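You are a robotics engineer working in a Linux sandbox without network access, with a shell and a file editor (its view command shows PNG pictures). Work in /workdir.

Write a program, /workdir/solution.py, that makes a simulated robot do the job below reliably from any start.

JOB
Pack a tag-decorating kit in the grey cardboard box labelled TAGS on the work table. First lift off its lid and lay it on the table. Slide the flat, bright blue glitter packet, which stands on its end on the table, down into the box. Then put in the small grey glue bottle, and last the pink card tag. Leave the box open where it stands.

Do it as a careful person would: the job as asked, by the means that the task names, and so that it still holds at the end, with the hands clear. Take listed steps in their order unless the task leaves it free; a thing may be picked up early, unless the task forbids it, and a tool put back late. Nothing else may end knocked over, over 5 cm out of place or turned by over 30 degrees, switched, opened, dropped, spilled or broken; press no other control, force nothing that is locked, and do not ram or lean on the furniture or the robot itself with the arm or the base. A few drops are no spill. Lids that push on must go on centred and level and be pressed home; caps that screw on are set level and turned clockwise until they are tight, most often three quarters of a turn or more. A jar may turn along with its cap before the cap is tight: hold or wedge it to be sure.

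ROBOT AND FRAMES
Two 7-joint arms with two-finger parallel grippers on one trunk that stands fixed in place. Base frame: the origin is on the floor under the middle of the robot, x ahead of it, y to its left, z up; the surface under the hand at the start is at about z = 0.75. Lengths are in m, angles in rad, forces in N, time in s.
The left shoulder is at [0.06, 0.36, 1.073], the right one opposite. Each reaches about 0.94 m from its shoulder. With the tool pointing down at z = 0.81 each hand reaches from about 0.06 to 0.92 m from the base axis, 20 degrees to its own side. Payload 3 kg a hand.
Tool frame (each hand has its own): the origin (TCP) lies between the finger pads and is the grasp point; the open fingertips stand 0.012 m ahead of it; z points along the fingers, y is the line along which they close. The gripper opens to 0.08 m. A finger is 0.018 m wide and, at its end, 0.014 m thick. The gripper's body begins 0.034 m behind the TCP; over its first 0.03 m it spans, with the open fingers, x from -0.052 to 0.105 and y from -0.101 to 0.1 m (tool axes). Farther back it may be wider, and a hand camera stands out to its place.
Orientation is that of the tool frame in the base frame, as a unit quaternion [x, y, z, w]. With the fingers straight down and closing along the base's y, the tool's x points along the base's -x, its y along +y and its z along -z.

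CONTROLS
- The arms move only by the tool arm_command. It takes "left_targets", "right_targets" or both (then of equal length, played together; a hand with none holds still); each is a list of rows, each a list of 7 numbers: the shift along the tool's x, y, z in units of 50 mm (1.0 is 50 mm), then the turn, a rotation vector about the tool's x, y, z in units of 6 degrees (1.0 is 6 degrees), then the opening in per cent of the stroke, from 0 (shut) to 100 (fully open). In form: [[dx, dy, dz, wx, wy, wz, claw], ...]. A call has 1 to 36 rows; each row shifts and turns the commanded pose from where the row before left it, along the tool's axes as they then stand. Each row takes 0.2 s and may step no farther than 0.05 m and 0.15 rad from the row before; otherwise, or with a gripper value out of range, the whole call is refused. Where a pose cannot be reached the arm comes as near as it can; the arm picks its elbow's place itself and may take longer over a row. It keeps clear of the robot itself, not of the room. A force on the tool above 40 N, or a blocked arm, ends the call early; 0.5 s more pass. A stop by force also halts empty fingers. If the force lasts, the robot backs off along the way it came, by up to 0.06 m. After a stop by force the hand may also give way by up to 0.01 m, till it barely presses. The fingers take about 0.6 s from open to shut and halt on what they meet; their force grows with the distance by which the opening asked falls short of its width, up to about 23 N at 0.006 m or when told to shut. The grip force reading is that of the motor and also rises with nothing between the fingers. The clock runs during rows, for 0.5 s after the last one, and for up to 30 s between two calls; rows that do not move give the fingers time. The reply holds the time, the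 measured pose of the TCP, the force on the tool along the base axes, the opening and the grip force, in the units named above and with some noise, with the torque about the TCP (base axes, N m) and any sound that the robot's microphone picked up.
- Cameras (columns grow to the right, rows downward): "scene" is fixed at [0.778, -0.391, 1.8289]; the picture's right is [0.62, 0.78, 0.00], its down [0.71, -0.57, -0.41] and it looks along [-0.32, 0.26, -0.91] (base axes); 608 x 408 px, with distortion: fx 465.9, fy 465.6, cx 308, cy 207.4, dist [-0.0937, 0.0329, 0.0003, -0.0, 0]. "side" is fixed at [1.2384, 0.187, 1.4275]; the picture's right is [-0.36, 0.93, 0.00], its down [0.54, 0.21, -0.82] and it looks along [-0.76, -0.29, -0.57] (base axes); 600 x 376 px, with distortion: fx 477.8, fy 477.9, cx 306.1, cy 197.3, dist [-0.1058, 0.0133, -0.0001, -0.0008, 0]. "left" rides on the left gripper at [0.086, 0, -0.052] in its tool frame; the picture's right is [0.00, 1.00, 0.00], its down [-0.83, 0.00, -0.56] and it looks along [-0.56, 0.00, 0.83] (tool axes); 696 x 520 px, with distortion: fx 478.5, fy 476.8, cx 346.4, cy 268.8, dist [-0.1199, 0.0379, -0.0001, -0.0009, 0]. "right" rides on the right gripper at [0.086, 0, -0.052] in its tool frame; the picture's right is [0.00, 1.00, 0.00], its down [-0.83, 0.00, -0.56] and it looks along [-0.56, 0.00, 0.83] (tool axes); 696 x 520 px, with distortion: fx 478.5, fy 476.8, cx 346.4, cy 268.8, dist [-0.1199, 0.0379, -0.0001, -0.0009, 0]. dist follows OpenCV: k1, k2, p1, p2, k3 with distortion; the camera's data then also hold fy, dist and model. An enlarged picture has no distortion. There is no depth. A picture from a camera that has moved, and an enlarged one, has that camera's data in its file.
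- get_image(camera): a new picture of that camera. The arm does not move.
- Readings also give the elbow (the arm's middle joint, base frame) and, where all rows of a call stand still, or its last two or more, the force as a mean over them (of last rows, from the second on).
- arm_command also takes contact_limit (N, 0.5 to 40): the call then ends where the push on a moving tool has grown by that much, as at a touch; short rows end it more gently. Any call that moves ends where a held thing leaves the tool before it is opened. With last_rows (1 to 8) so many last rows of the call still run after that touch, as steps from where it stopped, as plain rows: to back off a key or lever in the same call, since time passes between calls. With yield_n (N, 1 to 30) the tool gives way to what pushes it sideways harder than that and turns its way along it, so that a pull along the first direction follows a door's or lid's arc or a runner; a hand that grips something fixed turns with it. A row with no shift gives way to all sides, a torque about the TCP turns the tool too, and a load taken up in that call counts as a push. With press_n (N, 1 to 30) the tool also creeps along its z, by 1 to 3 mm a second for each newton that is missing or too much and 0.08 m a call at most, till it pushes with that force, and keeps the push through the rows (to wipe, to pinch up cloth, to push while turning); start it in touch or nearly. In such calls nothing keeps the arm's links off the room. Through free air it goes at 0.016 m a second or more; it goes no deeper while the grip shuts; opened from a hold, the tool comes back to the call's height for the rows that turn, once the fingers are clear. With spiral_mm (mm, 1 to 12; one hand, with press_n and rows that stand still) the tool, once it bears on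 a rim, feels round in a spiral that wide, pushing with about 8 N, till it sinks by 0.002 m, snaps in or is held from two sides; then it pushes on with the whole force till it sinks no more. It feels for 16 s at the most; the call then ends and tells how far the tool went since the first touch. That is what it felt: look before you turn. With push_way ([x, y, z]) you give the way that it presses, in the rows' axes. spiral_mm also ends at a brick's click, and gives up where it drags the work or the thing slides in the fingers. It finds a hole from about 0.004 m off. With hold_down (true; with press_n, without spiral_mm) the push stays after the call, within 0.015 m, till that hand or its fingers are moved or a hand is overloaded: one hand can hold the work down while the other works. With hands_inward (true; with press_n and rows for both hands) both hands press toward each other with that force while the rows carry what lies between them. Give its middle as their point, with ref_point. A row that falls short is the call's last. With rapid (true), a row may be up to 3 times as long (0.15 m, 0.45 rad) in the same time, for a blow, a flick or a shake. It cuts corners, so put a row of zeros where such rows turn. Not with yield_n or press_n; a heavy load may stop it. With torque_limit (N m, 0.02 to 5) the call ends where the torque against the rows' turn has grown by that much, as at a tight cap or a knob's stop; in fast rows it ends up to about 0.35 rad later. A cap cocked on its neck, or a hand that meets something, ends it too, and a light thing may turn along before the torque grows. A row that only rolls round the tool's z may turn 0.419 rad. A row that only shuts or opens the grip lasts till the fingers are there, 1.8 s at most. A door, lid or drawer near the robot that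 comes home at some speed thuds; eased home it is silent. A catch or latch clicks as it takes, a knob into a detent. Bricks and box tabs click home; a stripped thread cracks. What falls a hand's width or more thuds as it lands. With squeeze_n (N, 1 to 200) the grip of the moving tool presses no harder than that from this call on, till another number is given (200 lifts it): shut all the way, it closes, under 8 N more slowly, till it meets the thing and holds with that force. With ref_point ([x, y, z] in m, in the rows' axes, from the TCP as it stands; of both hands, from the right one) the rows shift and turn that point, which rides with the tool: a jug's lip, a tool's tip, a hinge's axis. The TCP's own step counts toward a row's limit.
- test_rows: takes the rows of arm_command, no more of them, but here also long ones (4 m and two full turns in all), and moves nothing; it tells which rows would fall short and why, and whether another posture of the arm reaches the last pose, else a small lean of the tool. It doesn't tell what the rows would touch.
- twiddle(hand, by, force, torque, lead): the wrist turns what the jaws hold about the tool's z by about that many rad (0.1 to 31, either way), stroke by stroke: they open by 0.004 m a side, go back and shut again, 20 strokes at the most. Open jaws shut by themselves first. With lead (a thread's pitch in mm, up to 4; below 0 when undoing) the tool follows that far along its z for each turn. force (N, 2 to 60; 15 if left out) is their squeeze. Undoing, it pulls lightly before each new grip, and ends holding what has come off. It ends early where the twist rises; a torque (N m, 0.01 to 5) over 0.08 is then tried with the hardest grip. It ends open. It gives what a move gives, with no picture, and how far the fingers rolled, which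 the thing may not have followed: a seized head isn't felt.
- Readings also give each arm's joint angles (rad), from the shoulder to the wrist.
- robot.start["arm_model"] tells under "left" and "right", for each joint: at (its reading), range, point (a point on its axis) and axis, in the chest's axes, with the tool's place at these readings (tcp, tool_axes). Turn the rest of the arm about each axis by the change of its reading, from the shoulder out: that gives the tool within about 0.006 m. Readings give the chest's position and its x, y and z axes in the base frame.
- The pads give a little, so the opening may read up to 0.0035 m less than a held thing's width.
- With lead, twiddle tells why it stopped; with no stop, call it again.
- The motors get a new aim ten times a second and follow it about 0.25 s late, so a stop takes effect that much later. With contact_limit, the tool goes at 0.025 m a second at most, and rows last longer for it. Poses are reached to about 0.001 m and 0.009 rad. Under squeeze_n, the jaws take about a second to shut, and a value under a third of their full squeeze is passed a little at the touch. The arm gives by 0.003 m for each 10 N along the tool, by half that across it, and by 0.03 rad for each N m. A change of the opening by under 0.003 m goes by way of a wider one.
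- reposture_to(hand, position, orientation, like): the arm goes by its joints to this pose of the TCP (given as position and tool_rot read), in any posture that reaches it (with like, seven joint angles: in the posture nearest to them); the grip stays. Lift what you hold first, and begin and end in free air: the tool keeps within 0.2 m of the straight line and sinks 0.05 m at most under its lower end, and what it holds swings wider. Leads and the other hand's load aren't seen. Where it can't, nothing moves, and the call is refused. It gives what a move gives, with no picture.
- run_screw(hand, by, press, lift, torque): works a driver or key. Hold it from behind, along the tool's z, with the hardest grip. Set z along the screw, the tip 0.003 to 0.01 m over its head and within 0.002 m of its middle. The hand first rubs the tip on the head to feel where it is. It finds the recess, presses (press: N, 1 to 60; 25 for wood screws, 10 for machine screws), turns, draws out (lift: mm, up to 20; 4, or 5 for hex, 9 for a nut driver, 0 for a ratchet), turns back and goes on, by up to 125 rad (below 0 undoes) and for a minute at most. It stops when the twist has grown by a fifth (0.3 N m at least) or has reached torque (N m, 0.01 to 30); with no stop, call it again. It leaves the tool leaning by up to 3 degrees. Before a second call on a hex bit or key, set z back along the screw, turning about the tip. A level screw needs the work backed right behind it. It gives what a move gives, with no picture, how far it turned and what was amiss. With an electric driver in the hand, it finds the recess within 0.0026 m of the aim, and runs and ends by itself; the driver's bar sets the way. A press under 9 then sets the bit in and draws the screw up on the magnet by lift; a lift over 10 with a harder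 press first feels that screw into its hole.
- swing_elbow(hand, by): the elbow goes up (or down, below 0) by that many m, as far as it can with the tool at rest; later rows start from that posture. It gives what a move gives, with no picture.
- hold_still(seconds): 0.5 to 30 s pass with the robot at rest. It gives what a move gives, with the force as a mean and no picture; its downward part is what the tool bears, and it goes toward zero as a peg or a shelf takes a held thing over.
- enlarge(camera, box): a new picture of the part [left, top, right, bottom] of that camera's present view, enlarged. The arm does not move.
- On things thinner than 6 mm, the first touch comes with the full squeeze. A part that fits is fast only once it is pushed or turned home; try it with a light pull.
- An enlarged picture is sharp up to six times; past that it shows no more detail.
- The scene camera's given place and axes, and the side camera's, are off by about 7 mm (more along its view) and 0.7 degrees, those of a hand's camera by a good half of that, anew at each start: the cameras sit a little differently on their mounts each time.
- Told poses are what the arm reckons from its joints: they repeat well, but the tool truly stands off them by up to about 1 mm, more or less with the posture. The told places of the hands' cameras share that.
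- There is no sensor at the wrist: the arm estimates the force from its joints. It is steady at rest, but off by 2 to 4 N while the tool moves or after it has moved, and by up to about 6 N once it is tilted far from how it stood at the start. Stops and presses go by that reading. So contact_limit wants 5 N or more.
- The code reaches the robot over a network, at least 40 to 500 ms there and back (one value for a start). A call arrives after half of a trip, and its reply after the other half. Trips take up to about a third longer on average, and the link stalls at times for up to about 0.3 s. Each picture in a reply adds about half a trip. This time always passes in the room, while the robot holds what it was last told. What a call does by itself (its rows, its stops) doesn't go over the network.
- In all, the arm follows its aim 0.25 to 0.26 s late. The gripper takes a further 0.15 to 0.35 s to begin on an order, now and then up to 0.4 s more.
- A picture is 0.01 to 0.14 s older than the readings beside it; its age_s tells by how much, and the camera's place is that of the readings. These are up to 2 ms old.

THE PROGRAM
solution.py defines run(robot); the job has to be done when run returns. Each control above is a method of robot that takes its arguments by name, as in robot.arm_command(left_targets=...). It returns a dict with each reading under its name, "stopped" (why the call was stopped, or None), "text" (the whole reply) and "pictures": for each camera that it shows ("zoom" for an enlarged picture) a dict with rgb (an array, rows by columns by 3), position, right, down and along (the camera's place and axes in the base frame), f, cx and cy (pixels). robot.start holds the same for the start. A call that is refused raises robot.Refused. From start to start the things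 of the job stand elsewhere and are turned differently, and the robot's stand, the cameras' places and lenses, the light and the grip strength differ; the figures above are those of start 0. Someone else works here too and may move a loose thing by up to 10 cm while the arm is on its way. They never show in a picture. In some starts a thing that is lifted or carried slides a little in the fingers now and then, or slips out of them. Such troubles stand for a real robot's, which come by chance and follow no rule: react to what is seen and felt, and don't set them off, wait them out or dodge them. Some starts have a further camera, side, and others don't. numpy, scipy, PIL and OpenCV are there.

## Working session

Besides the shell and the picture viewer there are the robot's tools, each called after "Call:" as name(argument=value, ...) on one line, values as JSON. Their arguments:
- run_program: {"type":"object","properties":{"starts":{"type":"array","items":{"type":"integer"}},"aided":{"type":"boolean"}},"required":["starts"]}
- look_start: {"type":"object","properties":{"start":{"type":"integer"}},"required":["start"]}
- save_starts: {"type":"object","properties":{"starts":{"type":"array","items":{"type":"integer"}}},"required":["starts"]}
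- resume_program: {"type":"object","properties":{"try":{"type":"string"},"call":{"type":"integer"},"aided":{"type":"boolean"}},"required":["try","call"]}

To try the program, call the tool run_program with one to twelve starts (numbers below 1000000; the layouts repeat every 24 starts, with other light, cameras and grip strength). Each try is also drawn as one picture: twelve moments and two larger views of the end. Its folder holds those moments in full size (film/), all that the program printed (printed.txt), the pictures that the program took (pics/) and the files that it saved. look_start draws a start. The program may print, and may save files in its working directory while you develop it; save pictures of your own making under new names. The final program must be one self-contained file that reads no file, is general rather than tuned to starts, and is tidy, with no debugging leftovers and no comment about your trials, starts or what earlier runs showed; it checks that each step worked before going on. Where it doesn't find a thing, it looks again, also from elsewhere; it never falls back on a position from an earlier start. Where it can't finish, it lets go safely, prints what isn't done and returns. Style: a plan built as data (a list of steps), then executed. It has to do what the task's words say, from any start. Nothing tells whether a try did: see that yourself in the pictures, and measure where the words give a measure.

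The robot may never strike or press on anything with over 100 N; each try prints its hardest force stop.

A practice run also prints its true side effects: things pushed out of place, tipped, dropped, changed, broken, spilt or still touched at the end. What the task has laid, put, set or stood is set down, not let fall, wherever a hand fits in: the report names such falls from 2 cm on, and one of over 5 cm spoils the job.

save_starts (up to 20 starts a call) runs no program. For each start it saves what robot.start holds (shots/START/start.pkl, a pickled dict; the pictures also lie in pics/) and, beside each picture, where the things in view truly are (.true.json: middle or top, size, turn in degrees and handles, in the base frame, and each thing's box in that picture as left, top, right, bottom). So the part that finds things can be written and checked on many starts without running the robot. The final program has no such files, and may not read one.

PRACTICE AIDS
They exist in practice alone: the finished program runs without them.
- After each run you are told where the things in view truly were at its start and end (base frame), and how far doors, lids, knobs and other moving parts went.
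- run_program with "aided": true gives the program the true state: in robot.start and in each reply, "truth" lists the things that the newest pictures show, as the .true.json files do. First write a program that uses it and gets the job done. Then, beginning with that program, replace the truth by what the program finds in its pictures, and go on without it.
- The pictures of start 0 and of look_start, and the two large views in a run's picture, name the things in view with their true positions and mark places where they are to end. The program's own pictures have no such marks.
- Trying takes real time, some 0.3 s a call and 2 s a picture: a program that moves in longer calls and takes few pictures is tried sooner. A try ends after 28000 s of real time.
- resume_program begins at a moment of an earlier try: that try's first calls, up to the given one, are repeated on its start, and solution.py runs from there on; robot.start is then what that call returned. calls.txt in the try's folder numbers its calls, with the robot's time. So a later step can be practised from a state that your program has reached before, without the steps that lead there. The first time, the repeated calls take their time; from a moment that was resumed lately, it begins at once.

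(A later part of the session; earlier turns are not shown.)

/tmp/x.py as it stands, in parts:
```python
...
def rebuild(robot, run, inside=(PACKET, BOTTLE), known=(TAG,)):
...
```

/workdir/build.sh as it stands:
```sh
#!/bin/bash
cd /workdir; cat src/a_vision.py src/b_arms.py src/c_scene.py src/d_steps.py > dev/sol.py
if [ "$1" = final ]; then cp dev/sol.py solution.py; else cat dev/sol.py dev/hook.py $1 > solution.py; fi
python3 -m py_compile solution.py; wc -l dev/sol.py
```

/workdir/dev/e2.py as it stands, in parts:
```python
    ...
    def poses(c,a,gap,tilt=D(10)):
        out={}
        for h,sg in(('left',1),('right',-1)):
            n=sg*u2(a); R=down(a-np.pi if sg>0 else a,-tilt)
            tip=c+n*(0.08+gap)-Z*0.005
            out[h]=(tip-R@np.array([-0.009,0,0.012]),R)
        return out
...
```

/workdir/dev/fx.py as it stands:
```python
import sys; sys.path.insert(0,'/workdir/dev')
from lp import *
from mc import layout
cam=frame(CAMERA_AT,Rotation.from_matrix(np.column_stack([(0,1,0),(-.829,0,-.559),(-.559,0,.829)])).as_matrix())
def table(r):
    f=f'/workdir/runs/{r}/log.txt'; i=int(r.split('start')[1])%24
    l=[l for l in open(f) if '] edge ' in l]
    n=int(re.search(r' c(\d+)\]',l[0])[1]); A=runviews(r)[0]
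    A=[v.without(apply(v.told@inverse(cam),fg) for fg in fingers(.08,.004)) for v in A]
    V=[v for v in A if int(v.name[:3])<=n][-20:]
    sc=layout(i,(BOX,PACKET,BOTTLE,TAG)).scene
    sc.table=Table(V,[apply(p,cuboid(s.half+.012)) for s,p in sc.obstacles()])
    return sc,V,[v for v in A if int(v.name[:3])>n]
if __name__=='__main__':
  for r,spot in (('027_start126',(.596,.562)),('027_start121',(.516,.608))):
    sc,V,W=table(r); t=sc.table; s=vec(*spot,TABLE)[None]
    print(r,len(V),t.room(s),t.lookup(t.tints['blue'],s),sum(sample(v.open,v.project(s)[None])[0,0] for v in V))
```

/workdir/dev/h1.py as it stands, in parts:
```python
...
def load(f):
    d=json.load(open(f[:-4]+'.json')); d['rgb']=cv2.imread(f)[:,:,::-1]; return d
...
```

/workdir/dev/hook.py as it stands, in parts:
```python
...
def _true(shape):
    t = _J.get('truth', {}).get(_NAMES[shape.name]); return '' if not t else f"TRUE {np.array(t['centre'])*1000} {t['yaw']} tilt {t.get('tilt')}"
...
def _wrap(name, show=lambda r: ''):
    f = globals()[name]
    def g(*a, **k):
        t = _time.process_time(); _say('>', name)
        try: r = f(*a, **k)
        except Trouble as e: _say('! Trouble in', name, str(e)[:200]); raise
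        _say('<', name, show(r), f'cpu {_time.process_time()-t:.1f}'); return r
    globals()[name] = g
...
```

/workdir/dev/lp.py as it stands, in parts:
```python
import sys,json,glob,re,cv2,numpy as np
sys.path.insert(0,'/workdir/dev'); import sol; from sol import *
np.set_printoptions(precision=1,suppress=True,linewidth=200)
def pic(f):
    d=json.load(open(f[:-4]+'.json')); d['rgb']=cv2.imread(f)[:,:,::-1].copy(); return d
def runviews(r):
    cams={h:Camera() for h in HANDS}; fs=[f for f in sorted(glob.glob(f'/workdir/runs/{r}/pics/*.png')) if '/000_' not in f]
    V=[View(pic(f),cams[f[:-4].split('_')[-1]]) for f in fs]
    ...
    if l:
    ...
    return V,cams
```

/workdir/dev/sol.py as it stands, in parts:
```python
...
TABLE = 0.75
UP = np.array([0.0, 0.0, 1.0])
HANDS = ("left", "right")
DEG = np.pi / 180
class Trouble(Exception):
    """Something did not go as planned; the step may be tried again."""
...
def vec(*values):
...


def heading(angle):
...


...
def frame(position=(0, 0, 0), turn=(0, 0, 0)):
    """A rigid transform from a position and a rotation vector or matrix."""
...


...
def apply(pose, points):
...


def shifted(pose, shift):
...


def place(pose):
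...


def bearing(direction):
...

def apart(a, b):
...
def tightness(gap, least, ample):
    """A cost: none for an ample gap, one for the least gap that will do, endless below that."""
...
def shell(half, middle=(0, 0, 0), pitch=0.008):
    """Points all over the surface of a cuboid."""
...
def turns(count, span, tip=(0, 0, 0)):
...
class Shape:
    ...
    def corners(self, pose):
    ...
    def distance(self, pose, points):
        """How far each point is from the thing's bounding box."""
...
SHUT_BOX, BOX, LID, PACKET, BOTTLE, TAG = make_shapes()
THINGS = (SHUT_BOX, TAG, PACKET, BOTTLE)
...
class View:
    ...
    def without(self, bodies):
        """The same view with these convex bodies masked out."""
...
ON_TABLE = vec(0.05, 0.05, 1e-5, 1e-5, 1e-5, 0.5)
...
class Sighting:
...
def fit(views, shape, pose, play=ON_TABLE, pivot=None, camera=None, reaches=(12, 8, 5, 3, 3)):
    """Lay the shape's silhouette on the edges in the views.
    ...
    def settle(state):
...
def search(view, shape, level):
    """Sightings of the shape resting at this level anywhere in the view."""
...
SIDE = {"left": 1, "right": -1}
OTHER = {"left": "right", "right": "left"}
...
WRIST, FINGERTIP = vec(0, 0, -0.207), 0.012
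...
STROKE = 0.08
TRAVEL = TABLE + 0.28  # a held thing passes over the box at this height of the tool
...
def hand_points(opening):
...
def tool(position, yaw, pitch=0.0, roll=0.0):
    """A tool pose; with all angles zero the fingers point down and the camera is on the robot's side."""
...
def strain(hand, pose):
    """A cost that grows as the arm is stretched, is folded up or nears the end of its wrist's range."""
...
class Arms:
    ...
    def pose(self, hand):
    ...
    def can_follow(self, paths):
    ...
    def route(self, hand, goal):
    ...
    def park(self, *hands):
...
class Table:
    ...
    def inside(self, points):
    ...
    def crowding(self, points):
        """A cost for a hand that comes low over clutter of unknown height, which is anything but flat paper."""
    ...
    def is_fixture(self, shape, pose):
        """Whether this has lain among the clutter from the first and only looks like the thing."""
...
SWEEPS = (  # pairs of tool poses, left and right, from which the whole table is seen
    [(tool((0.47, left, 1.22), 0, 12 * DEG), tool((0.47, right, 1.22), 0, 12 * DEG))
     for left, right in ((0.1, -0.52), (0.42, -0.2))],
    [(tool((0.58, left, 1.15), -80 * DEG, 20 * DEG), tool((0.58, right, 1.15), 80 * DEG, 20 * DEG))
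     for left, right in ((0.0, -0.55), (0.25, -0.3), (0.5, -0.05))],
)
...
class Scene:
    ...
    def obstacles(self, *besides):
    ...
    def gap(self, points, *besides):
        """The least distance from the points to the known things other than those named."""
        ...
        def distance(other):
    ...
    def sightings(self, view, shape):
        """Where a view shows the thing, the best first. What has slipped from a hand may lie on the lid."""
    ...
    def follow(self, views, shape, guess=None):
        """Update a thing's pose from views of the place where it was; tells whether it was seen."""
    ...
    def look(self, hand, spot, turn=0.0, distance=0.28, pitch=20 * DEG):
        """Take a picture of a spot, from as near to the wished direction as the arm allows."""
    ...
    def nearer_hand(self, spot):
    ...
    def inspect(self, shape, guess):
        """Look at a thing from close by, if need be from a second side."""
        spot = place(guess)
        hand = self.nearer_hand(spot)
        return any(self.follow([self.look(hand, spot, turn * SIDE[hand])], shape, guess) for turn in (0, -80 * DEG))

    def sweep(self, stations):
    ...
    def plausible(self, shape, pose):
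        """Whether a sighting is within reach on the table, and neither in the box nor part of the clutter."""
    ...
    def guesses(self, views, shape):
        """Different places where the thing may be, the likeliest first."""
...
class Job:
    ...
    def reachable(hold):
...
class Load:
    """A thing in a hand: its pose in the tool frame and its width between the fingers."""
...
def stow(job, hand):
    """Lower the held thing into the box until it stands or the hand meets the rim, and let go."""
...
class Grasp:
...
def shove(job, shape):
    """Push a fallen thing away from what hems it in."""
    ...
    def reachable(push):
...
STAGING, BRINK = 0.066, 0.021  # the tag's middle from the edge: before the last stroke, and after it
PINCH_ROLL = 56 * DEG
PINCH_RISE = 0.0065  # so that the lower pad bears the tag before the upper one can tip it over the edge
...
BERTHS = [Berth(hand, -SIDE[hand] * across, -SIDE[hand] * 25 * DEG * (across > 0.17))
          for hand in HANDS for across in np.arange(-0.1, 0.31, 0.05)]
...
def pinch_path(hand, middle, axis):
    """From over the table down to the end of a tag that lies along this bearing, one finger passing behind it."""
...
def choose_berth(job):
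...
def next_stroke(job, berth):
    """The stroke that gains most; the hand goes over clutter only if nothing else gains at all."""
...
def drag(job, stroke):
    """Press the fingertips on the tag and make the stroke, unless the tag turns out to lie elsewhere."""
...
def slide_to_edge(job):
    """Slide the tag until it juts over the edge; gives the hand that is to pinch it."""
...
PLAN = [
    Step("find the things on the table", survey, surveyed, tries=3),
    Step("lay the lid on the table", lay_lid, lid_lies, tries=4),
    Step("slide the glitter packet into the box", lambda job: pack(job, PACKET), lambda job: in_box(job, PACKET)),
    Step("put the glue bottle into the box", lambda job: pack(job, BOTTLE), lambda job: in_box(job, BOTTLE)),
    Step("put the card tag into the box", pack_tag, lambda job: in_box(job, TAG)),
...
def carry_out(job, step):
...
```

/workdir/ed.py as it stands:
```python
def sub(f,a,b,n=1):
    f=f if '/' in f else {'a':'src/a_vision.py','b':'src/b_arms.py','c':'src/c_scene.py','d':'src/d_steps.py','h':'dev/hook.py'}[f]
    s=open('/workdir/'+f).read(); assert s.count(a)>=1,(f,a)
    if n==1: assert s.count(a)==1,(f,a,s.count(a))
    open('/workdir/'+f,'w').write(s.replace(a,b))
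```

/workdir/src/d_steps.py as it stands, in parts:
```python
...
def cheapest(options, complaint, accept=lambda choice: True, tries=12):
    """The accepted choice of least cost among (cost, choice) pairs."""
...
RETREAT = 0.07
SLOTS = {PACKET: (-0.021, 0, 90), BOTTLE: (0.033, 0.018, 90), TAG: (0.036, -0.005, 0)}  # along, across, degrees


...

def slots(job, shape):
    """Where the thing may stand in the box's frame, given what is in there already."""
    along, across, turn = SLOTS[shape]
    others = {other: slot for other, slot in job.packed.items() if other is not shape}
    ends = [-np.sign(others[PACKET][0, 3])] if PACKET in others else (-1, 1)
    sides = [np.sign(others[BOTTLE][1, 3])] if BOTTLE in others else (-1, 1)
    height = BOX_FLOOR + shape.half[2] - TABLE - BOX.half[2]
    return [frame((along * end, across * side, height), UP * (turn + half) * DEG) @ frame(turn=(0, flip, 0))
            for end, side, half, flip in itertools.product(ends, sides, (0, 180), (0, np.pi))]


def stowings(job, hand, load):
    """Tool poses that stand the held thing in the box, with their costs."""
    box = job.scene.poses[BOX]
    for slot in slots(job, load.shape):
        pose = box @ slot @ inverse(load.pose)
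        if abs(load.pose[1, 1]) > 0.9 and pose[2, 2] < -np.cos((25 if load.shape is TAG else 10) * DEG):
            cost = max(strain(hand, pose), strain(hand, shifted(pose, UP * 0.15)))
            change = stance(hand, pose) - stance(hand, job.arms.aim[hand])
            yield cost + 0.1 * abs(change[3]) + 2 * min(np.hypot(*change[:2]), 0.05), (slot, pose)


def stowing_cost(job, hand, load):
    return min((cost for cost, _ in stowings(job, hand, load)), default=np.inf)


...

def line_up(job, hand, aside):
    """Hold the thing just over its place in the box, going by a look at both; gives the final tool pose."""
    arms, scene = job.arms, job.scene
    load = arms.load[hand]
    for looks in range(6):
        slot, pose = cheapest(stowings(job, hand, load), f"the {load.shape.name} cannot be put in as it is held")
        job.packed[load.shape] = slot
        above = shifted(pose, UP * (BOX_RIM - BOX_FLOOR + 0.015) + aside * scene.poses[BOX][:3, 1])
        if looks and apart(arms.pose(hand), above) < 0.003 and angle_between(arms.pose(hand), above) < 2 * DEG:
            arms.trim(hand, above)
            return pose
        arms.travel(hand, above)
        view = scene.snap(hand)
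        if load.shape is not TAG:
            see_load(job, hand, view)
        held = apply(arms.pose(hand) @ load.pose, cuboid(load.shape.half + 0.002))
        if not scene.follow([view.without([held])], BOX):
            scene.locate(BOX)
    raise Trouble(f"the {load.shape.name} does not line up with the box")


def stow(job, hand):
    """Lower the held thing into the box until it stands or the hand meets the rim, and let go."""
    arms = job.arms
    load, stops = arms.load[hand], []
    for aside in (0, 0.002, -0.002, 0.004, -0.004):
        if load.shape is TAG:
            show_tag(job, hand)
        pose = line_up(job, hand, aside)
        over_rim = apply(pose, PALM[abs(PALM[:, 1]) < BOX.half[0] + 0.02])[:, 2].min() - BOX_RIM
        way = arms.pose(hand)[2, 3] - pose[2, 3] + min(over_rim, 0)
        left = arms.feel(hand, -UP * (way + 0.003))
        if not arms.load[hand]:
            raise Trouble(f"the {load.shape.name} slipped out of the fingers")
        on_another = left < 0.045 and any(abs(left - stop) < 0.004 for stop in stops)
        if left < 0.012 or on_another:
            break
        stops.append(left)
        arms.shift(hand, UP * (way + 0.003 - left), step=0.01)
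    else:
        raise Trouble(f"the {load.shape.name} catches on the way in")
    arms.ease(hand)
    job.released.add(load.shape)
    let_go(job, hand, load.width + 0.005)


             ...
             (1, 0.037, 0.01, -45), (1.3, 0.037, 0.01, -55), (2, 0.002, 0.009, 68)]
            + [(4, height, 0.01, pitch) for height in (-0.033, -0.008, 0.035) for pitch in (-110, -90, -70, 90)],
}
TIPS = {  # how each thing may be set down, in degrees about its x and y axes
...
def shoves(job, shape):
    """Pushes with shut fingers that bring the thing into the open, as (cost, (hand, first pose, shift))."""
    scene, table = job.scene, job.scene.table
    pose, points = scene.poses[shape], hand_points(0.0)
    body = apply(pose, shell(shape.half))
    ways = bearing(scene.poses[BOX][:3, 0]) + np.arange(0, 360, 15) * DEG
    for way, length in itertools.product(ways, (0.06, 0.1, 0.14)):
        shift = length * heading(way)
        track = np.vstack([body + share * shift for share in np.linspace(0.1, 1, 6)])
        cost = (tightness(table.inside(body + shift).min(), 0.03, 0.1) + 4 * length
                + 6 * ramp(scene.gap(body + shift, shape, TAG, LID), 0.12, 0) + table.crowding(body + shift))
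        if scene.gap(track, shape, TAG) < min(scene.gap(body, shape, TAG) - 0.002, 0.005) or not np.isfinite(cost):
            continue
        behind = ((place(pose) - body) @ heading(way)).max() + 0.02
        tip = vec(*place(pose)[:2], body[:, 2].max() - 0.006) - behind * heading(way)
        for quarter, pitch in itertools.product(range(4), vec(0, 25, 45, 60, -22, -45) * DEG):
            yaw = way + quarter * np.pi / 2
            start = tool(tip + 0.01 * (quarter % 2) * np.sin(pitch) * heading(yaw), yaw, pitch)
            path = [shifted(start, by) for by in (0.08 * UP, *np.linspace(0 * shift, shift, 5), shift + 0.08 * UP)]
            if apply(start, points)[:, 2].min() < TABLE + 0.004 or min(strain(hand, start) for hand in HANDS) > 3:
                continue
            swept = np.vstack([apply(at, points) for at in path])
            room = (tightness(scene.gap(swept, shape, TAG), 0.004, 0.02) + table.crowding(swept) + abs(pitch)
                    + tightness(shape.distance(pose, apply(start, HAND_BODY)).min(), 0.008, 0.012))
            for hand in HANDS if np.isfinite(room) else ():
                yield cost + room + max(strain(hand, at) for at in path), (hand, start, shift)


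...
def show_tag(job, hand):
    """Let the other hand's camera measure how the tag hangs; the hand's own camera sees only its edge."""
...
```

```bash
cd /workdir; cat > /tmp/e.py <<'E'
from ed import sub
# ---- vision
sub('a','''    symmetry: int = 2

''','''    symmetry: int = 2
    leans: bool = False

    def askew(self, pose):
        """Whether the thing leans on something instead of resting on one of its faces."""
        return self.leans and abs(pose[2, :3]).max() < np.cos(0.1 * DEG)

''')
sub('a','''turns(12, np.pi, on_side) + turns(12, np.pi, on_edge)),''','''turns(12, np.pi, on_side) + turns(12, np.pi, on_edge), leans=True),''')
sub('a','''turns(1, 0) + turns(24, 2 * np.pi, on_side), symmetry=360),''','''turns(1, 0) + turns(1, 0, (np.pi, 0, 0)) + turns(24, 2 * np.pi, on_side), symmetry=360),''')
sub('a','''[np.array(card)], turns(24, 2 * np.pi, on_side)),''','''[np.array(card)], turns(24, 2 * np.pi, on_side), leans=True),''')
sub('a','''THINGS = (SHUT_BOX, TAG, PACKET, BOTTLE)
''','''THINGS = (SHUT_BOX, TAG, PACKET, BOTTLE)
BOX_FLOOR, BOX_RIM, BOX_WALL = TABLE + 0.004, TABLE + 2 * BOX.half[2], 0.003
ANY_TURN = [turn @ frame(turn=UP * spin * DEG) for spin in (5, 50, 95, 140)
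            for tip in range(10, 180, 20) for turn in turns(18, 2 * np.pi, (tip * DEG, 0, 0))]
''')
sub('d','''BOX_FLOOR, BOX_RIM, BOX_WALL = TABLE + 0.004, TABLE + 2 * BOX.half[2], 0.003
''','')
sub('a','''MOUNT_ERROR = vec(''','''ASKEW = vec(0.03, 0.03, 0.03, 0.4, 0.4, 0.4)
MOUNT_ERROR = vec(''')
sub('a','''def fit(views, shape, pose, play=ON_TABLE, pivot=None''','''def fit(views, shape, pose, play=None, pivot=None''')
sub('a','''    pivot = frame(place(pose)) if pivot is None else pivot
''','''    if play is None:
        play = ASKEW if shape.askew(pose) else ON_TABLE
    pivot = frame(place(pose)) if pivot is None else pivot
''')
sub('a','''    return Sighting(settle(state), (hit & free).sum() / max(free.sum(), 1), free.sum() / max(len(free), 1))''',
'''    match = (hit & free).sum() / max(free.sum(), 1) - 0.15 * (play is ASKEW)  # so free a pose has to fit better
    return Sighting(settle(state), match, free.sum() / max(len(free), 1))''')
sub('a','''def search(view, shape, level):
    """Sightings of the shape resting at this level anywhere in the view."""''','''def search(view, shape, level, rests=None, where=lambda spot: True):
    """Sightings of the shape with its lowest point at this level."""''')
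sub('a','''        if 0.12 < share < 6:
            for rest in shape.rests:''','''        if 0.12 < share < 6 and where(spot):
            for rest in rests or shape.rests:''')
# ---- scene
sub('c','''        flat = pose[2, 3] < TABLE + 0.02
        return view.without(other.corners(at) for other, at in self.obstacles(shape)
                            if at[2, 3] > TABLE + 0.02 and (flat or distance(at) < distance(pose)))
''','''        flat = pose[2, 3] < TABLE + 0.02
        return view.without(other.corners(at) for other, at in self.obstacles(shape) if at[2, 3] > TABLE + 0.02
                            and (flat or distance(at) < distance(pose)) and pose[2, 3] < BOX_RIM - 0.03)
''')
sub('c','''        """Where a view shows the thing, the best first. What has slipped from a hand may lie on the lid."""
        def over_lid(sighting):
            return LID.distance(self.poses[LID], vec(*place(sighting.pose)[:2], TABLE)) < 0.008
        found = search(view, shape, TABLE)
        if LID in self.poses and shape in (PACKET, BOTTLE):
            raised = search(view, shape, TABLE + 2 * LID.half[2])
            found = [*itertools.filterfalse(over_lid, found), *filter(over_lid, raised)]
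        return sorted(found, key=lambda sighting: -sighting.merit)
''','''        """Where a view shows the thing, the best first. What has slipped may lie or lean on the lid or the box."""
        def over_lid(sighting):
            return LID.distance(self.poses[LID], vec(*place(sighting.pose)[:2], TABLE)) < 0.008

        def to_props(points):
            return self.gap(np.atleast_2d(points), *THINGS)
        found = search(view, shape, TABLE)
        if LID in self.poses and shape in THINGS:
            raised = search(view, shape, TABLE + 2 * LID.half[2])
            found = [*itertools.filterfalse(over_lid, found), *filter(over_lid, raised)]
            for level in (TABLE, BOX_RIM - 0.02) if shape.leans and all(s.match < 0.8 for s in found) else ():
                for sighting in search(view, shape, level, ANY_TURN, lambda spot: to_props(spot) < 0.08):
                    body = apply(sighting.pose, shell(shape.half))
                    if sighting.good and to_props(body) < 0.008 and body[:, 2].min() > TABLE - 0.008:
                        found.append(sighting)
        return sorted(found, key=lambda sighting: -sighting.merit)
''')
sub('c','''        if best.match < 0.8 or best.seen < 0.35:
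            found = [fit(views, shape, s.pose) for view in views for s in self.sightings(view, shape)[:3]]
            better = [s for s in found if s.seen > 0.6 and s.merit > best.merit + 0.05 and apart(s.pose, guess) < 0.15]
''','''        if best.match < 0.8 or best.seen < 0.35 or shape.askew(guess):
            found = [fit(views, shape, s.pose) for view in views for s in self.sightings(view, shape)[:3]
                     if apart(s.pose, guess) < 0.15 and self.plausible(shape, s.pose)]
            better = [s for s in found if s.seen > 0.6 and s.merit > best.merit + 0.05]
''')
sub('c','''        if shape is not BOX and BOX in self.poses and BOX.distance(self.poses[BOX], spot) == 0:
            return False
        if self.table is not None and (self.table.inside(spot) < -0.02 or self.table.is_fixture(shape, pose)):
            return False
''','''        if shape is not BOX and BOX in self.poses:
            outside = BOX.distance(self.poses[BOX], np.vstack([spot + 0.03 * UP, shape.corners(pose)]))
            if outside[0] == 0 or outside[1:].max() < 0.004:
                return False
        if self.table is not None and (not self.table.bears(spot) or self.table.is_fixture(shape, pose)):
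            return False
''')
sub('c','''    def room(self, points):''','''    def bears(self, spot):
        return self.inside(spot) > -0.02 and self.GRID[0, 0, 1] < spot[1] < self.GRID[0, -1, 1]

    def room(self, points):''')
sub('c','''key=lambda s: -s.merit - 0.1 * abs(s.pose[2, 2])):''','''key=lambda s: -s.merit - 0.1 * (s.pose[2, 2] > 0.999)):''')
sub('c','''    def finds(self, shape, views=()):''','''    def outlooks(self):
        """Fresh views to search in, set by set: of the whole table, then from straight over each side of the box."""
        yield from map(self.sweep, SWEEPS)
        for side in turns(4, 2 * np.pi) if BOX in self.poses else ():
            spot = apply(self.poses[BOX], side[:3, 0] * (BOX.half + 0.02))
            with contextlib.suppress(Trouble):
                yield [self.look(self.nearer_hand(spot), spot, 0, 0.32, STRAIGHT_DOWN)]

    def finds(self, shape, views=()):''')
sub('c','''        return any(self.inspect(shape, guess) for stations in ([], *SWEEPS)
                   for guess in self.guesses(self.sweep(stations) or views, shape))
''','''        return any(self.inspect(shape, guess) for outlook in itertools.chain([views], self.outlooks())
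                   for guess in self.guesses(outlook, shape))
''')
sub('c','''CALIBRATION = (''','''STRAIGHT_DOWN = 34 * DEG  # the tool's pitch at which its camera looks so
CALIBRATION = (''')
sub('d','''0.22, 34 * DEG)''','''0.22, STRAIGHT_DOWN)''')
E
python3 /tmp/e.py; ./build.sh; cat > /tmp/t.py <<'E'
import sys,time; sys.path.insert(0,'/workdir/dev')
from fx import *
sc,V,W=table('033_start160')
sc.poses={BOX:frame((.532,-.197,.82),UP*48*DEG),LID:frame((.507,.362,.761),UP*60*DEG)}
for v in W:
    if int(v.name[:3])<185: continue
    t=time.process_time(); S=sc.sightings(v,TAG)
    print(v.name,round(time.process_time()-t,1),[(round(s.match,2),round(s.seen,2),(place(s.pose)*1000).round().tolist(),round(np.degrees(np.arccos(abs(s.pose[2,1])))),sc.plausible(TAG,s.pose)) for s in S[:3]])
E
python3 /tmp/t.py | sed 's/np.float64//g; s/np.True_/T/g; s/np.False_/F/g'; ls runs/033_start160/pics | tail -30 | tr '\n' ' '
```

```text
1811 dev/sol.py
189_right 0.5 [((1.0), (1.0), [474.0, 103.0, 750.0], 0, T), ((1.0), (1.0), [474.0, 103.0, 750.0], 0, T), ((1.0), (1.0), [474.0, 103.0, 750.0], 0, T)]
193_right 0.3 [((0.96), (1.0), [473.0, 103.0, 750.0], 0, T), ((0.96), (1.0), [473.0, 103.0, 750.0], 0, T), ((0.96), (1.0), [473.0, 103.0, 750.0], 0, T)]
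198_right 0.5 [((1.0), (1.0), [430.0, 101.0, 750.0], 0, T), ((1.0), (1.0), [430.0, 101.0, 750.0], 0, T), ((1.0), (1.0), [430.0, 101.0, 750.0], 0, T)]
202_right 0.2 [((1.0), (0.86), [431.0, 101.0, 750.0], 0, T), ((1.0), (0.86), [431.0, 101.0, 750.0], 0, T), ((1.0), (0.86), [431.0, 101.0, 750.0], 0, T)]
216_left 2.6 [((0.85), (1.0), [568.0, -191.0, 885.0], 23, T), ((0.85), (1.0), [568.0, -191.0, 885.0], 23, T), ((0.84), (1.0), [567.0, -188.0, 886.0], 60, T)]
217_right 2.5 [((0.85), (0.58), [567.0, -193.0, 887.0], 24, T), ((0.62), (0.63), [651.0, -80.0, 750.0], 0, T), ((0.62), (0.63), [651.0, -80.0, 750.0], 0, T)]
219_left 0.0 []
220_right 2.5 [((0.37), (1.0), [591.0, -170.0, 750.0], 0, False), ((0.37), (1.0), [591.0, -170.0, 750.0], 0, False), ((0.37), (1.0), [598.0, -170.0, 750.0], 0, False)]
223_right 2.6 [((0.65), (0.5), [591.0, -227.0, 814.0], 46, T), ((0.43), (0.84), [612.0, -259.0, 750.0], 0, T), ((0.42), (0.84), [612.0, -259.0, 750.0], 0, T)]
225_right 2.6 [((0.6), (0.81), [517.0, -218.0, 750.0], 0, False), ((0.58), (0.81), [518.0, -218.0, 750.0], 0, False), ((0.58), (0.65), [533.0, -245.0, 750.0], 0, False)]
228_left 2.6 [((0.85), (0.96), [570.0, -191.0, 886.0], 23, T), ((0.85), (0.96), [570.0, -191.0, 886.0], 23, T), ((0.78), (0.96), [572.0, -195.0, 879.0], 57, T)]
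229_right 0.0 []
231_left 0.0 []
232_right 2.6 [((0.84), (1.0), [570.0, -192.0, 887.0], 23, T), ((0.83), (1.0), [570.0, -192.0, 887.0], 23, T), ((0.83), (1.0), [570.0, -192.0, 888.0], 24, T)]
234_left 0.0 []
235_right 2.5 [((0.85), (0.68), [575.0, -194.0, 875.0], 9, T), ((0.84), (0.68), [575.0, -194.0, 876.0], 10, T), ((0.85), (0.66), [572.0, -191.0, 887.0], 24, T)]
238_right 2.7 [((0.85), (1.0), [570.0, -192.0, 887.0], 23, T), ((0.85), (1.0), [570.0, -192.0, 886.0], 23, T), ((0.85), (1.0), [570.0, -192.0, 887.0], 23, T)]
198_right.json 198_right.png 202_right.json 202_right.png 216_left.json 216_left.png 217_right.json 217_right.png 219_left.json 219_left.png 220_right.json 220_right.png 223_right.json 223_right.png 225_right.json 225_right.png 228_left.json 228_left.png 229_right.json 229_right.png 231_left.json 231_left.png 232_right.json 232_right.png 234_left.json 234_left.png 235_right.json 235_right.png 238_right.json 238_right.png 
```

```bash
cd /workdir; cat > /tmp/e.py <<'E'
from ed import sub
sub('c','''        """Look at a thing from close by, if need be from a second side."""
        spot = place(guess)
        hand = self.nearer_hand(spot)
        return any(self.follow([self.look(hand, spot, turn * SIDE[hand])], shape, guess) for turn in (0, -80 * DEG))
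''','''        """Look at a thing from close by, and from a second side if it is not seen or lies askew."""
        spot = place(guess)
        hand = self.nearer_hand(spot)
        views = [self.look(hand, spot)]
        if not self.follow(views, shape, guess):
            views = []
        elif not shape.askew(guess := self.poses[shape]):
            return True
        return self.follow([*views, self.look(hand, spot, -80 * DEG * SIDE[hand])], shape, guess)
''')
# ---- slots
sub('d','''SLOTS = {PACKET: (-0.021, 0, 90), BOTTLE: (0.033, 0.018, 90), TAG: (0.036, -0.005, 0)}  # along, across, degrees
''','''PLACES = {  # along the box, across it and the turn in degrees; where a thing catches, its next place is tried
    PACKET: [(-0.021, across, 90) for across in (0, 0.002, -0.002, 0.004, -0.004)],
    BOTTLE: [(0.033, 0.018, 90), (0.033, -0.018, 90), (0.04, 0, 90), (-0.033, 0.018, 90), (-0.04, -0.018, 90)],
    TAG: [(0.036, -0.005, 0), (0.036, -0.009, 0), (-0.047, 0, 90), (0.044, 0, 90), (0.024, 0, 90), (-0.036, 0, 0)],
}
''')
sub('d','''def slots(job, shape):
    """Where the thing may stand in the box's frame, given what is in there already."""
    along, across, turn = SLOTS[shape]
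    others = {other: slot for other, slot in job.packed.items() if other is not shape}
    ends = [-np.sign(others[PACKET][0, 3])] if PACKET in others else (-1, 1)
    sides = [np.sign(others[BOTTLE][1, 3])] if BOTTLE in others else (-1, 1)
''','''def slots(job, shape, choice):
    """How the thing may stand at one of its places, in the box's frame, given what is in there already."""
    along, across, turn = PLACES[shape][choice]
    others = {other: slot for other, slot in job.packed.items() if other is not shape}
    ends = [-np.sign(others[PACKET][0, 3])] if PACKET in others else (-1, 1)
    sides = [np.copysign(1, others[BOTTLE][1, 3])] if BOTTLE in others else (1,) if choice else (-1, 1)
''')
sub('d','''def stowings(job, hand, load):''','''def stowings(job, hand, load, choice=0):''')
sub('d','''    for slot in slots(job, load.shape):''','''    for slot in slots(job, load.shape, choice):''')
sub('d','''def stowing_cost(job, hand, load):
    return min((cost for cost, _ in stowings(job, hand, load)), default=np.inf)''','''def stowing_cost(job, hand, load, choice=0):
    return min((cost for cost, _ in stowings(job, hand, load, choice)), default=np.inf)''')
sub('d','''def line_up(job, hand, aside):''','''def line_up(job, hand, choice):''')
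sub('d','''        slot, pose = cheapest(stowings(job, hand, load), f"the {load.shape.name} cannot be put in as it is held")
        job.packed[load.shape] = slot
        above = shifted(pose, UP * (BOX_RIM - BOX_FLOOR + 0.015) + aside * scene.poses[BOX][:3, 1])
''','''        slot, pose = cheapest(stowings(job, hand, load, choice), f"the {load.shape.name} cannot go in as it is held")
        job.packed[load.shape] = slot
        above = shifted(pose, UP * (BOX_RIM - BOX_FLOOR + 0.015))
''')
sub('d','''    for aside in (0, 0.002, -0.002, 0.004, -0.004):
        if load.shape is TAG:
            show_tag(job, hand)
        pose = line_up(job, hand, aside)
''','''    for choice in range(len(PLACES[load.shape])):
        if choice and not np.isfinite(stowing_cost(job, hand, load, choice)):
            continue
        if load.shape is TAG:
            show_tag(job, hand)
        pose = line_up(job, hand, choice)
''')
sub('d','''        on_another = left < 0.045 and any(abs(left - stop) < 0.004 for stop in stops)
        if left < 0.012 or on_another:
''','''        sunk = load.shape.corners(arms.pose(hand) @ load.pose)[:, 2].max() < BOX_RIM - 0.004
        on_another = left < 0.045 and any(abs(left - stop) < 0.004 for stop in stops)
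        if left < 0.012 or sunk or on_another:
''')
# ---- upended bottle
sub('d','''            + [(4, height, 0.01, pitch) for height in (-0.033, -0.008, 0.035) for pitch in (-110, -90, -70, 90)],''',
'''            + [(4, height, 0.01, pitch) for height in (-0.033, -0.008, 0.035) for pitch in (-110, -90, -70, 90)]
            + [(4, -0.03, 0.009, pitch) for pitch in (-135, 135)],''')
# ---- shoves
sub('d','''    ways = bearing(scene.poses[BOX][:3, 0]) + np.arange(0, 360, 15) * DEG
    for way, length in itertools.product(ways, (0.06, 0.1, 0.14)):
''','''    ways = bearing(scene.poses[BOX][:3, 0]) + np.arange(0, 360, 15) * DEG
    if shape is TAG:
        contacts = apply(pose, vec(0, -0.025, 0.025, -0.045, 0.045)[:, None] * UP) + 0.006 * UP
    else:
        contacts = [vec(*place(pose)[:2], min(body[:, 2].max() - 0.006, pose[2, 3] + shape.half[2]))]
    for way, length in itertools.product(ways, (0.06, 0.1, 0.14)):
''')
sub('d','''        behind = ((place(pose) - body) @ heading(way)).max() + 0.02
        tip = vec(*place(pose)[:2], body[:, 2].max() - 0.006) - behind * heading(way)
        for quarter, pitch in itertools.product(range(4), vec(0, 25, 45, 60, -22, -45) * DEG):
            yaw = way + quarter * np.pi / 2
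''','''        for contact, quarter, pitch in itertools.product(contacts, range(4), vec(0, 25, 45, 60, -22, -45) * DEG):
            tip = contact - (((contact - body) @ heading(way)).max() + 0.02) * heading(way)
            yaw = way + quarter * np.pi / 2
''')
E
python3 /tmp/e.py; ./build.sh; grep -n "def shoves" -A42 src/d_steps.py
```

```text
1827 dev/sol.py
468:def shoves(job, shape):
469-    """Pushes with shut fingers that bring the thing into the open, as (cost, (hand, first pose, shift))."""
470-    scene, table = job.scene, job.scene.table
471-    pose, points = scene.poses[shape], hand_points(0.0)
472-    body = apply(pose, shell(shape.half))
473-    ways = bearing(scene.poses[BOX][:3, 0]) + np.arange(0, 360, 15) * DEG
474-    if shape is TAG:
475-        contacts = apply(pose, vec(0, -0.025, 0.025, -0.045, 0.045)[:, None] * UP) + 0.006 * UP
476-    else:
477-        contacts = [vec(*place(pose)[:2], min(body[:, 2].max() - 0.006, pose[2, 3] + shape.half[2]))]
478-    for way, length in itertools.product(ways, (0.06, 0.1, 0.14)):
479-        shift = length * heading(way)
480-        track = np.vstack([body + share * shift for share in np.linspace(0.1, 1, 6)])
481-        cost = (tightness(table.inside(body + shift).min(), 0.03, 0.1) + 4 * length
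482-                + 6 * ramp(scene.gap(body + shift, shape, TAG, LID), 0.12, 0) + table.crowding(body + shift))
483-        if scene.gap(track, shape, TAG) < min(scene.gap(body, shape, TAG) - 0.002, 0.005) or not np.isfinite(cost):
484-            continue
485-        for contact, quarter, pitch in itertools.product(contacts, range(4), vec(0, 25, 45, 60, -22, -45) * DEG):
486-            tip = contact - (((contact - body) @ heading(way)).max() + 0.02) * heading(way)
487-            yaw = way + quarter * np.pi / 2
488-            start = tool(tip + 0.01 * (quarter % 2) * np.sin(pitch) * heading(yaw), yaw, pitch)
489-            path = [shifted(start, by) for by in (0.08 * UP, *np.linspace(0 * shift, shift, 5), shift + 0.08 * UP)]
490-            if apply(start, points)[:, 2].min() < TABLE + 0.004 or min(strain(hand, start) for hand in HANDS) > 3:
491-                continue
492-            swept = np.vstack([apply(at, points) for at in path])
493-            room = (tightness(scene.gap(swept, shape, TAG), 0.004, 0.02) + table.crowding(swept) + abs(pitch)
494-                    + tightness(shape.distance(pose, apply(start, HAND_BODY)).min(), 0.008, 0.012))
495-            for hand in HANDS if np.isfinite(room) else ():
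496-                yield cost + room + max(strain(hand, at) for at in path), (hand, start, shift)
497-
498-
499-def shove(job, shape):
500-    """Push a fallen thing away from what hems it in."""
501-    arms, scene = job.arms, job.scene
502-
503-    def reachable(push):
504-        hand, start, shift = push
505-        return arms.can_follow({hand: arms.route(hand, start) + [shifted(start, shift)]})
506-    arms.park(*HANDS)
507-    hand, start, shift = cheapest(shoves(job, shape), f"the {shape.name} cannot be pushed free", reachable, tries=30)
508-    arms.claw[hand] = 0.0
509-    arms.travel(hand, start)
510-    arms.feel(hand, shift, limit=10)
```

```bash
cd /workdir; cat > /tmp/e.py <<'E'
from ed import sub
sub('d','''    if shape is TAG:
        contacts = apply(pose, vec(0, -0.025, 0.025, -0.045, 0.045)[:, None] * UP) + 0.006 * UP
    else:
        contacts = [vec(*place(pose)[:2], min(body[:, 2].max() - 0.006, pose[2, 3] + shape.half[2]))]
''','''    contacts, core = [vec(*place(pose)[:2], body[:, 2].max() - 0.006)], body
    if shape.askew(pose):
        contacts = apply(pose, vec(0, -0.025, 0.025, -0.045, 0.045)[:, None] * UP) + 0.006 * UP
        core = apply(pose, 0.8 * shell(shape.half))
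''')
sub('d','''        track = np.vstack([body + share * shift for share in np.linspace(0.1, 1, 6)])''','''        track = np.vstack([core + share * shift for share in np.linspace(0.1, 1, 6)])''')
sub('d','''< min(scene.gap(body, shape, TAG) - 0.002, 0.005) or''','''< min(scene.gap(core, shape, TAG) - 0.002, 0.005) or''')
# ---- pinch
sub('d','''def pinch_path(hand, middle, axis):
    """From over the table down to the end of a tag that lies along this bearing, one finger passing behind it."""
    yaw = axis - SIDE[hand] * np.pi / 2
    end = vec(*middle[:2], TABLE) - TAG.half[2] * heading(axis)
    grip = tool(end, yaw, 0, -SIDE[hand] * PINCH_ROLL) @ frame((0, SIDE[hand] * PINCH_RISE, 0.003))
    entry = tool((*(end + 0.1 * heading(axis))[:2], TRAVEL), yaw)
    return [entry, shifted(grip, UP * 0.17), shifted(grip, UP * 0.06), grip]


def pinched_tag(reverse=False):
    return Load(TAG, frame((0, 0, TAG.half[2]), (0, np.pi * reverse, 0)), 0.001)


def can_pinch(job, hand, middle, axis):
    job.arms.park(OTHER[hand])
    path = pinch_path(hand, middle, axis)
    return job.arms.can_follow({hand: job.arms.route(hand, path[0]) + path[1:]})
''','''@dataclass(eq=False)
class Pinch:
    """A hand's way down to the jutting end of the tag, with one finger passing behind that end."""
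    hand: str
    way: np.ndarray  # from that end along the tag
    path: list


def pinch_of(hand, middle, way, side):
    yaw, end = bearing(way) - side * np.pi / 2, middle - TAG.half[2] * way
    grip = tool(end, yaw, 0, -side * (PINCH_ROLL + np.arcsin(way[2]))) @ frame((0, side * PINCH_RISE, 0.003))
    entry = tool((*(end + 0.1 * heading(bearing(way)))[:2], TRAVEL), yaw)
    return Pinch(hand, way, [entry, shifted(grip, UP * 0.17), shifted(grip, UP * 0.06), grip])


def edge_pinch(hand, middle, axis):
    return pinch_of(hand, vec(*middle[:2], TABLE), heading(axis), SIDE[hand])


def rim_pinches(job):
    """Ways to take a tag that has come to lie across the box's rim, with their costs."""
    scene, tag = job.scene, job.scene.poses[TAG]
    for hand, end, side in itertools.product(HANDS, (-1, 1), (-1, 1)) if abs(tag[2, 0]) < 0.3 else ():
        pinch = pinch_of(hand, place(tag), end * tag[:3, 2], side)
        points = np.vstack([apply(pinch.path[-1], hand_points(opening)) for opening in (0.0, 0.032, STROKE)])
        room = tightness(scene.gap(points, TAG), 0.001, 0.01) + tightness(points[:, 2].min() - TABLE, 0.005, 0.02)
        yield room + max(strain(hand, pose) for pose in pinch.path) + stowing_cost(job, hand, pinched_tag()), pinch


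def pinched_tag(reverse=False):
    return Load(TAG, frame((0, 0, TAG.half[2]), (0, np.pi * reverse, 0)), 0.001)


def can_pinch(job, pinch):
    job.arms.park(OTHER[pinch.hand])
    return job.arms.can_follow({pinch.hand: job.arms.route(pinch.hand, pinch.path[0]) + pinch.path[1:]})
''')
sub('d','''    def reachable(berth):
        return can_pinch(job, berth.hand, table.spot(BRINK, berth.across), table.inward + berth.skew)
    options = []''','''    def pinch_at(berth):
        return edge_pinch(berth.hand, table.spot(BRINK, berth.across), table.inward + berth.skew)
    options = []''')
sub('d','''        points = apply(pinch_path(berth.hand, way[-1], table.inward + berth.skew)[-1], hand_points(STROKE))''',
'''        points = apply(pinch_at(berth).path[-1], hand_points(STROKE))''')
sub('d','''    return cheapest(options, "there is no free stretch of the table's edge", reachable, tries=len(BERTHS))''',
'''    return cheapest(options, "there is no free stretch of the table's edge",
                    lambda berth: can_pinch(job, pinch_at(berth)), tries=len(BERTHS))''')
sub('d','''def slide_to_edge(job):
    """Slide the tag until it juts over the edge; gives the hand that is to pinch it."""
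    scene, table = job.scene, job.scene.table
    berth = choose_berth(job)
    for _ in range(16):
        middle, axis = place(scene.poses[TAG]), tag_axis(scene)
        jutting = table.inside(middle) < BRINK + 0.005 and abs(axis - table.inward) < 35 * DEG
        if jutting and can_pinch(job, berth.hand, middle, axis):
            return berth.hand
        drag(job, next_stroke(job, berth))
    raise Trouble("the tag does not get to the table's edge")


def pinch(job, hand):
    """Take the jutting end of the tag between the pads and lift it off the table."""
    arms, scene = job.arms, job.scene
    before = scene.poses[TAG]
    axis = tag_axis(scene)
    entry, above, hover, grip = pinch_path(hand, place(before), axis)
''','''def bring_to_jut(job):
    """Move the tag until one of its ends juts out free; gives the pinch that takes it there."""
    scene, table, berth = job.scene, job.scene.table, None
    for _ in range(18):
        tag = scene.poses[TAG]
        if tag[2, 3] > TABLE + 0.04 or abs(tag[2, 1]) < np.cos(30 * DEG):
            with contextlib.suppress(Trouble):
                return cheapest(rim_pinches(job), "", lambda pinch: can_pinch(job, pinch))
            shove(job, TAG)
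            continue
        berth, axis = berth or choose_berth(job), tag_axis(scene)
        jutting = table.inside(place(tag)) < BRINK + 0.005 and abs(axis - table.inward) < 35 * DEG
        if jutting and tag_is_flat(scene) and can_pinch(job, pinch := edge_pinch(berth.hand, place(tag), axis)):
            return pinch
        drag(job, next_stroke(job, berth))
    raise Trouble("the tag does not get to the table's edge")


def take_tag(job, pinch):
    """Take the jutting end of the tag between the pads and lift it."""
    arms, scene, hand = job.arms, job.scene, pinch.hand
    before, axis = scene.poses[TAG], bearing(pinch.way)
    entry, above, hover, grip = pinch.path
''')
sub('d','''raise Trouble("the tag is no longer at the edge")''','''raise Trouble("the tag is no longer where it was")''')
sub('d','''    hand = slide_to_edge(job)
    pinch(job, hand)
    stow(job, hand)
''','''    pinch = bring_to_jut(job)
    take_tag(job, pinch)
    stow(job, pinch.hand)
''')
sub('d','''def tag_axis(scene):''','''def tag_is_flat(scene):
    return scene.poses[TAG][2, 3] < TABLE + 0.003


def tag_axis(scene):''')
sub('d','''    if abs(skew) < 10 * DEG and aside < 0.025 and table.inside(middle) < 0.13:''','''    if abs(skew) < 10 * DEG and aside < 0.025 and table.inside(middle) < 0.13 and tag_is_flat(scene):''')
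sub('d','''    middle, axis = vec(*place(tag)[:2], TABLE), bearing(tag[:3, 2])
    shares = np.linspace(0, 1, 6)
    presses = [(0, 0.068, 0, axis + side * np.pi / 2) for side in (-1, 1)]
''','''    middle, axis = place(tag), bearing(tag[:3, 2])
    shares = np.linspace(0, 1, 6)
    underfoot = (TAG,) if tag_is_flat(scene) else (TAG, LID)
    presses = [(0, 0.068, 0, axis + side * np.pi / 2) for side in (-1, 1) if tag_is_flat(scene)]
''')
sub('d','''        press = tool(middle + offset * heading(axis) + FINGERTIP * UP, yaw)''','''        press = tool(middle + offset * tag[:3, 2] + FINGERTIP * UP, yaw)''')
sub('d','''tightness(scene.gap(swept, TAG), 0.005, 0.025) + table.crowding(swept)''','''tightness(scene.gap(swept, *underfoot), 0.005, 0.025) + table.crowding(swept)''')
sub('h','''('fetch', 'choose_berth', 'slide_to_edge'): _wrap(_n, str)
for _n in ('shove', 'set_down', 'stow', 'pinch', 'show_tag')''','''('fetch', 'choose_berth'): _wrap(_n, str)
_wrap('bring_to_jut', lambda p: (p.hand, p.way.round(2)))
for _n in ('shove', 'set_down', 'stow', 'take_tag', 'show_tag')''')
sub('h','''up{p[2,2]:.0f} moved''','''up{p[2,2]:.1f}{' ASKEW %.0f' % np.degrees(np.arccos(abs(p[2,1]))) if shape.askew(p) else ''} moved''')
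E
python3 /tmp/e.py; ./build.sh; ls runs/035_start160/*.pkl; tail -3 runs/035_start160/calls.txt | cut -c1-150; cat > dev/t_x.py <<'E'

def run(robot):
    job = rebuild(robot, '033_start160', known=())
    print(carry_out(job, PLAN[-1]), _true(TAG))
E
cat dev/state.py dev/t_x.py > /tmp/x.py; ./build.sh /tmp/x.py
```

```text
1856 dev/sol.py
runs/035_start160/state_074.pkl
197 417.1 s arm_command
198 418.1 s arm_command
199 421.7 s arm_command
1856 dev/sol.py
```

Call:
resume_program(try="033_start160", call=178, aided=true)

```text
start 160: the program ran to its end; ended at 641 s after 116 calls; force stops 0; side effects: none; picture: runs/036_start160/film.png
truly, at the start (base frame, m): grey tag box lid middle [0.533, -0.196, 0.882], turned 47.0 degrees; work table top [0.83, 0.0, 0.75], turned -90.0 degrees; blue glitter pack middle [0.476, -0.373, 0.806], turned 90.0 degrees; small glue bottle middle [0.652, 0.157, 0.792], turned 147.0 degrees; pink card tag middle [0.659, 0.347, 0.75], turned -17.0 degrees; grey tag box middle [0.533, -0.196, 0.82], turned 47.0 degrees; wooden paste brush middle [0.75, 0.21, 0.758], turned -88.0 degrees
truly, at the end (base frame, m): grey tag box lid middle [0.507, 0.362, 0.761], turned 60.0 degrees; work table top [0.83, 0.0, 0.75], turned -90.0 degrees; blue glitter pack middle [0.546, -0.18, 0.81], turned 138.0 degrees; grey box top [0.532, -0.197, 0.754], turned 48.0 degrees; small glue bottle middle [0.498, -0.209, 0.796], turned 128.0 degrees; pink card tag middle [0.505, -0.222, 0.803], turned -132.0 degrees; grey tag box middle [0.532, -0.197, 0.82], turned 48.0 degrees; red flat brush middle [0.764, -0.01, 0.758], turned -86.0 degrees; blue glued book block middle [0.553, 0.66, 0.786], turned 3.0 degrees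; green paint dish middle [0.85, -0.15, 0.762], turned -90.0 degrees; beige card tag middle [0.75, -0.44, 0.75], turned -90.0 degrees; rust glued book block middle [0.55, 0.66, 0.762], turned 0.0 degrees; rubber stamp middle [0.705, 0.595, 0.789], turned -90.0 degrees; black glass paperweight middle [0.91, -0.334, 0.787], turned -90.0 degrees
truly, parts that move: punch lever turns from 0 (shut) to 13 (open) degrees: -0 at the start, -0 to -0 on the way, -0 at the end; punch pin slides from 0 (shut) to 9 (open) mm: 0 at the start, 0 to 0 on the way, 0 at the end; left table drawer slides from 0 (shut) to 320 (open) mm: 0 at the start, 0 to 0 on the way, 0 at the end
Trouble: stopped in row 10 (right hand): the held thing left the tool; the commanded pose is now the measured one
True TRUE [ 505. -222.  803.] -132.0 tilt 81
```

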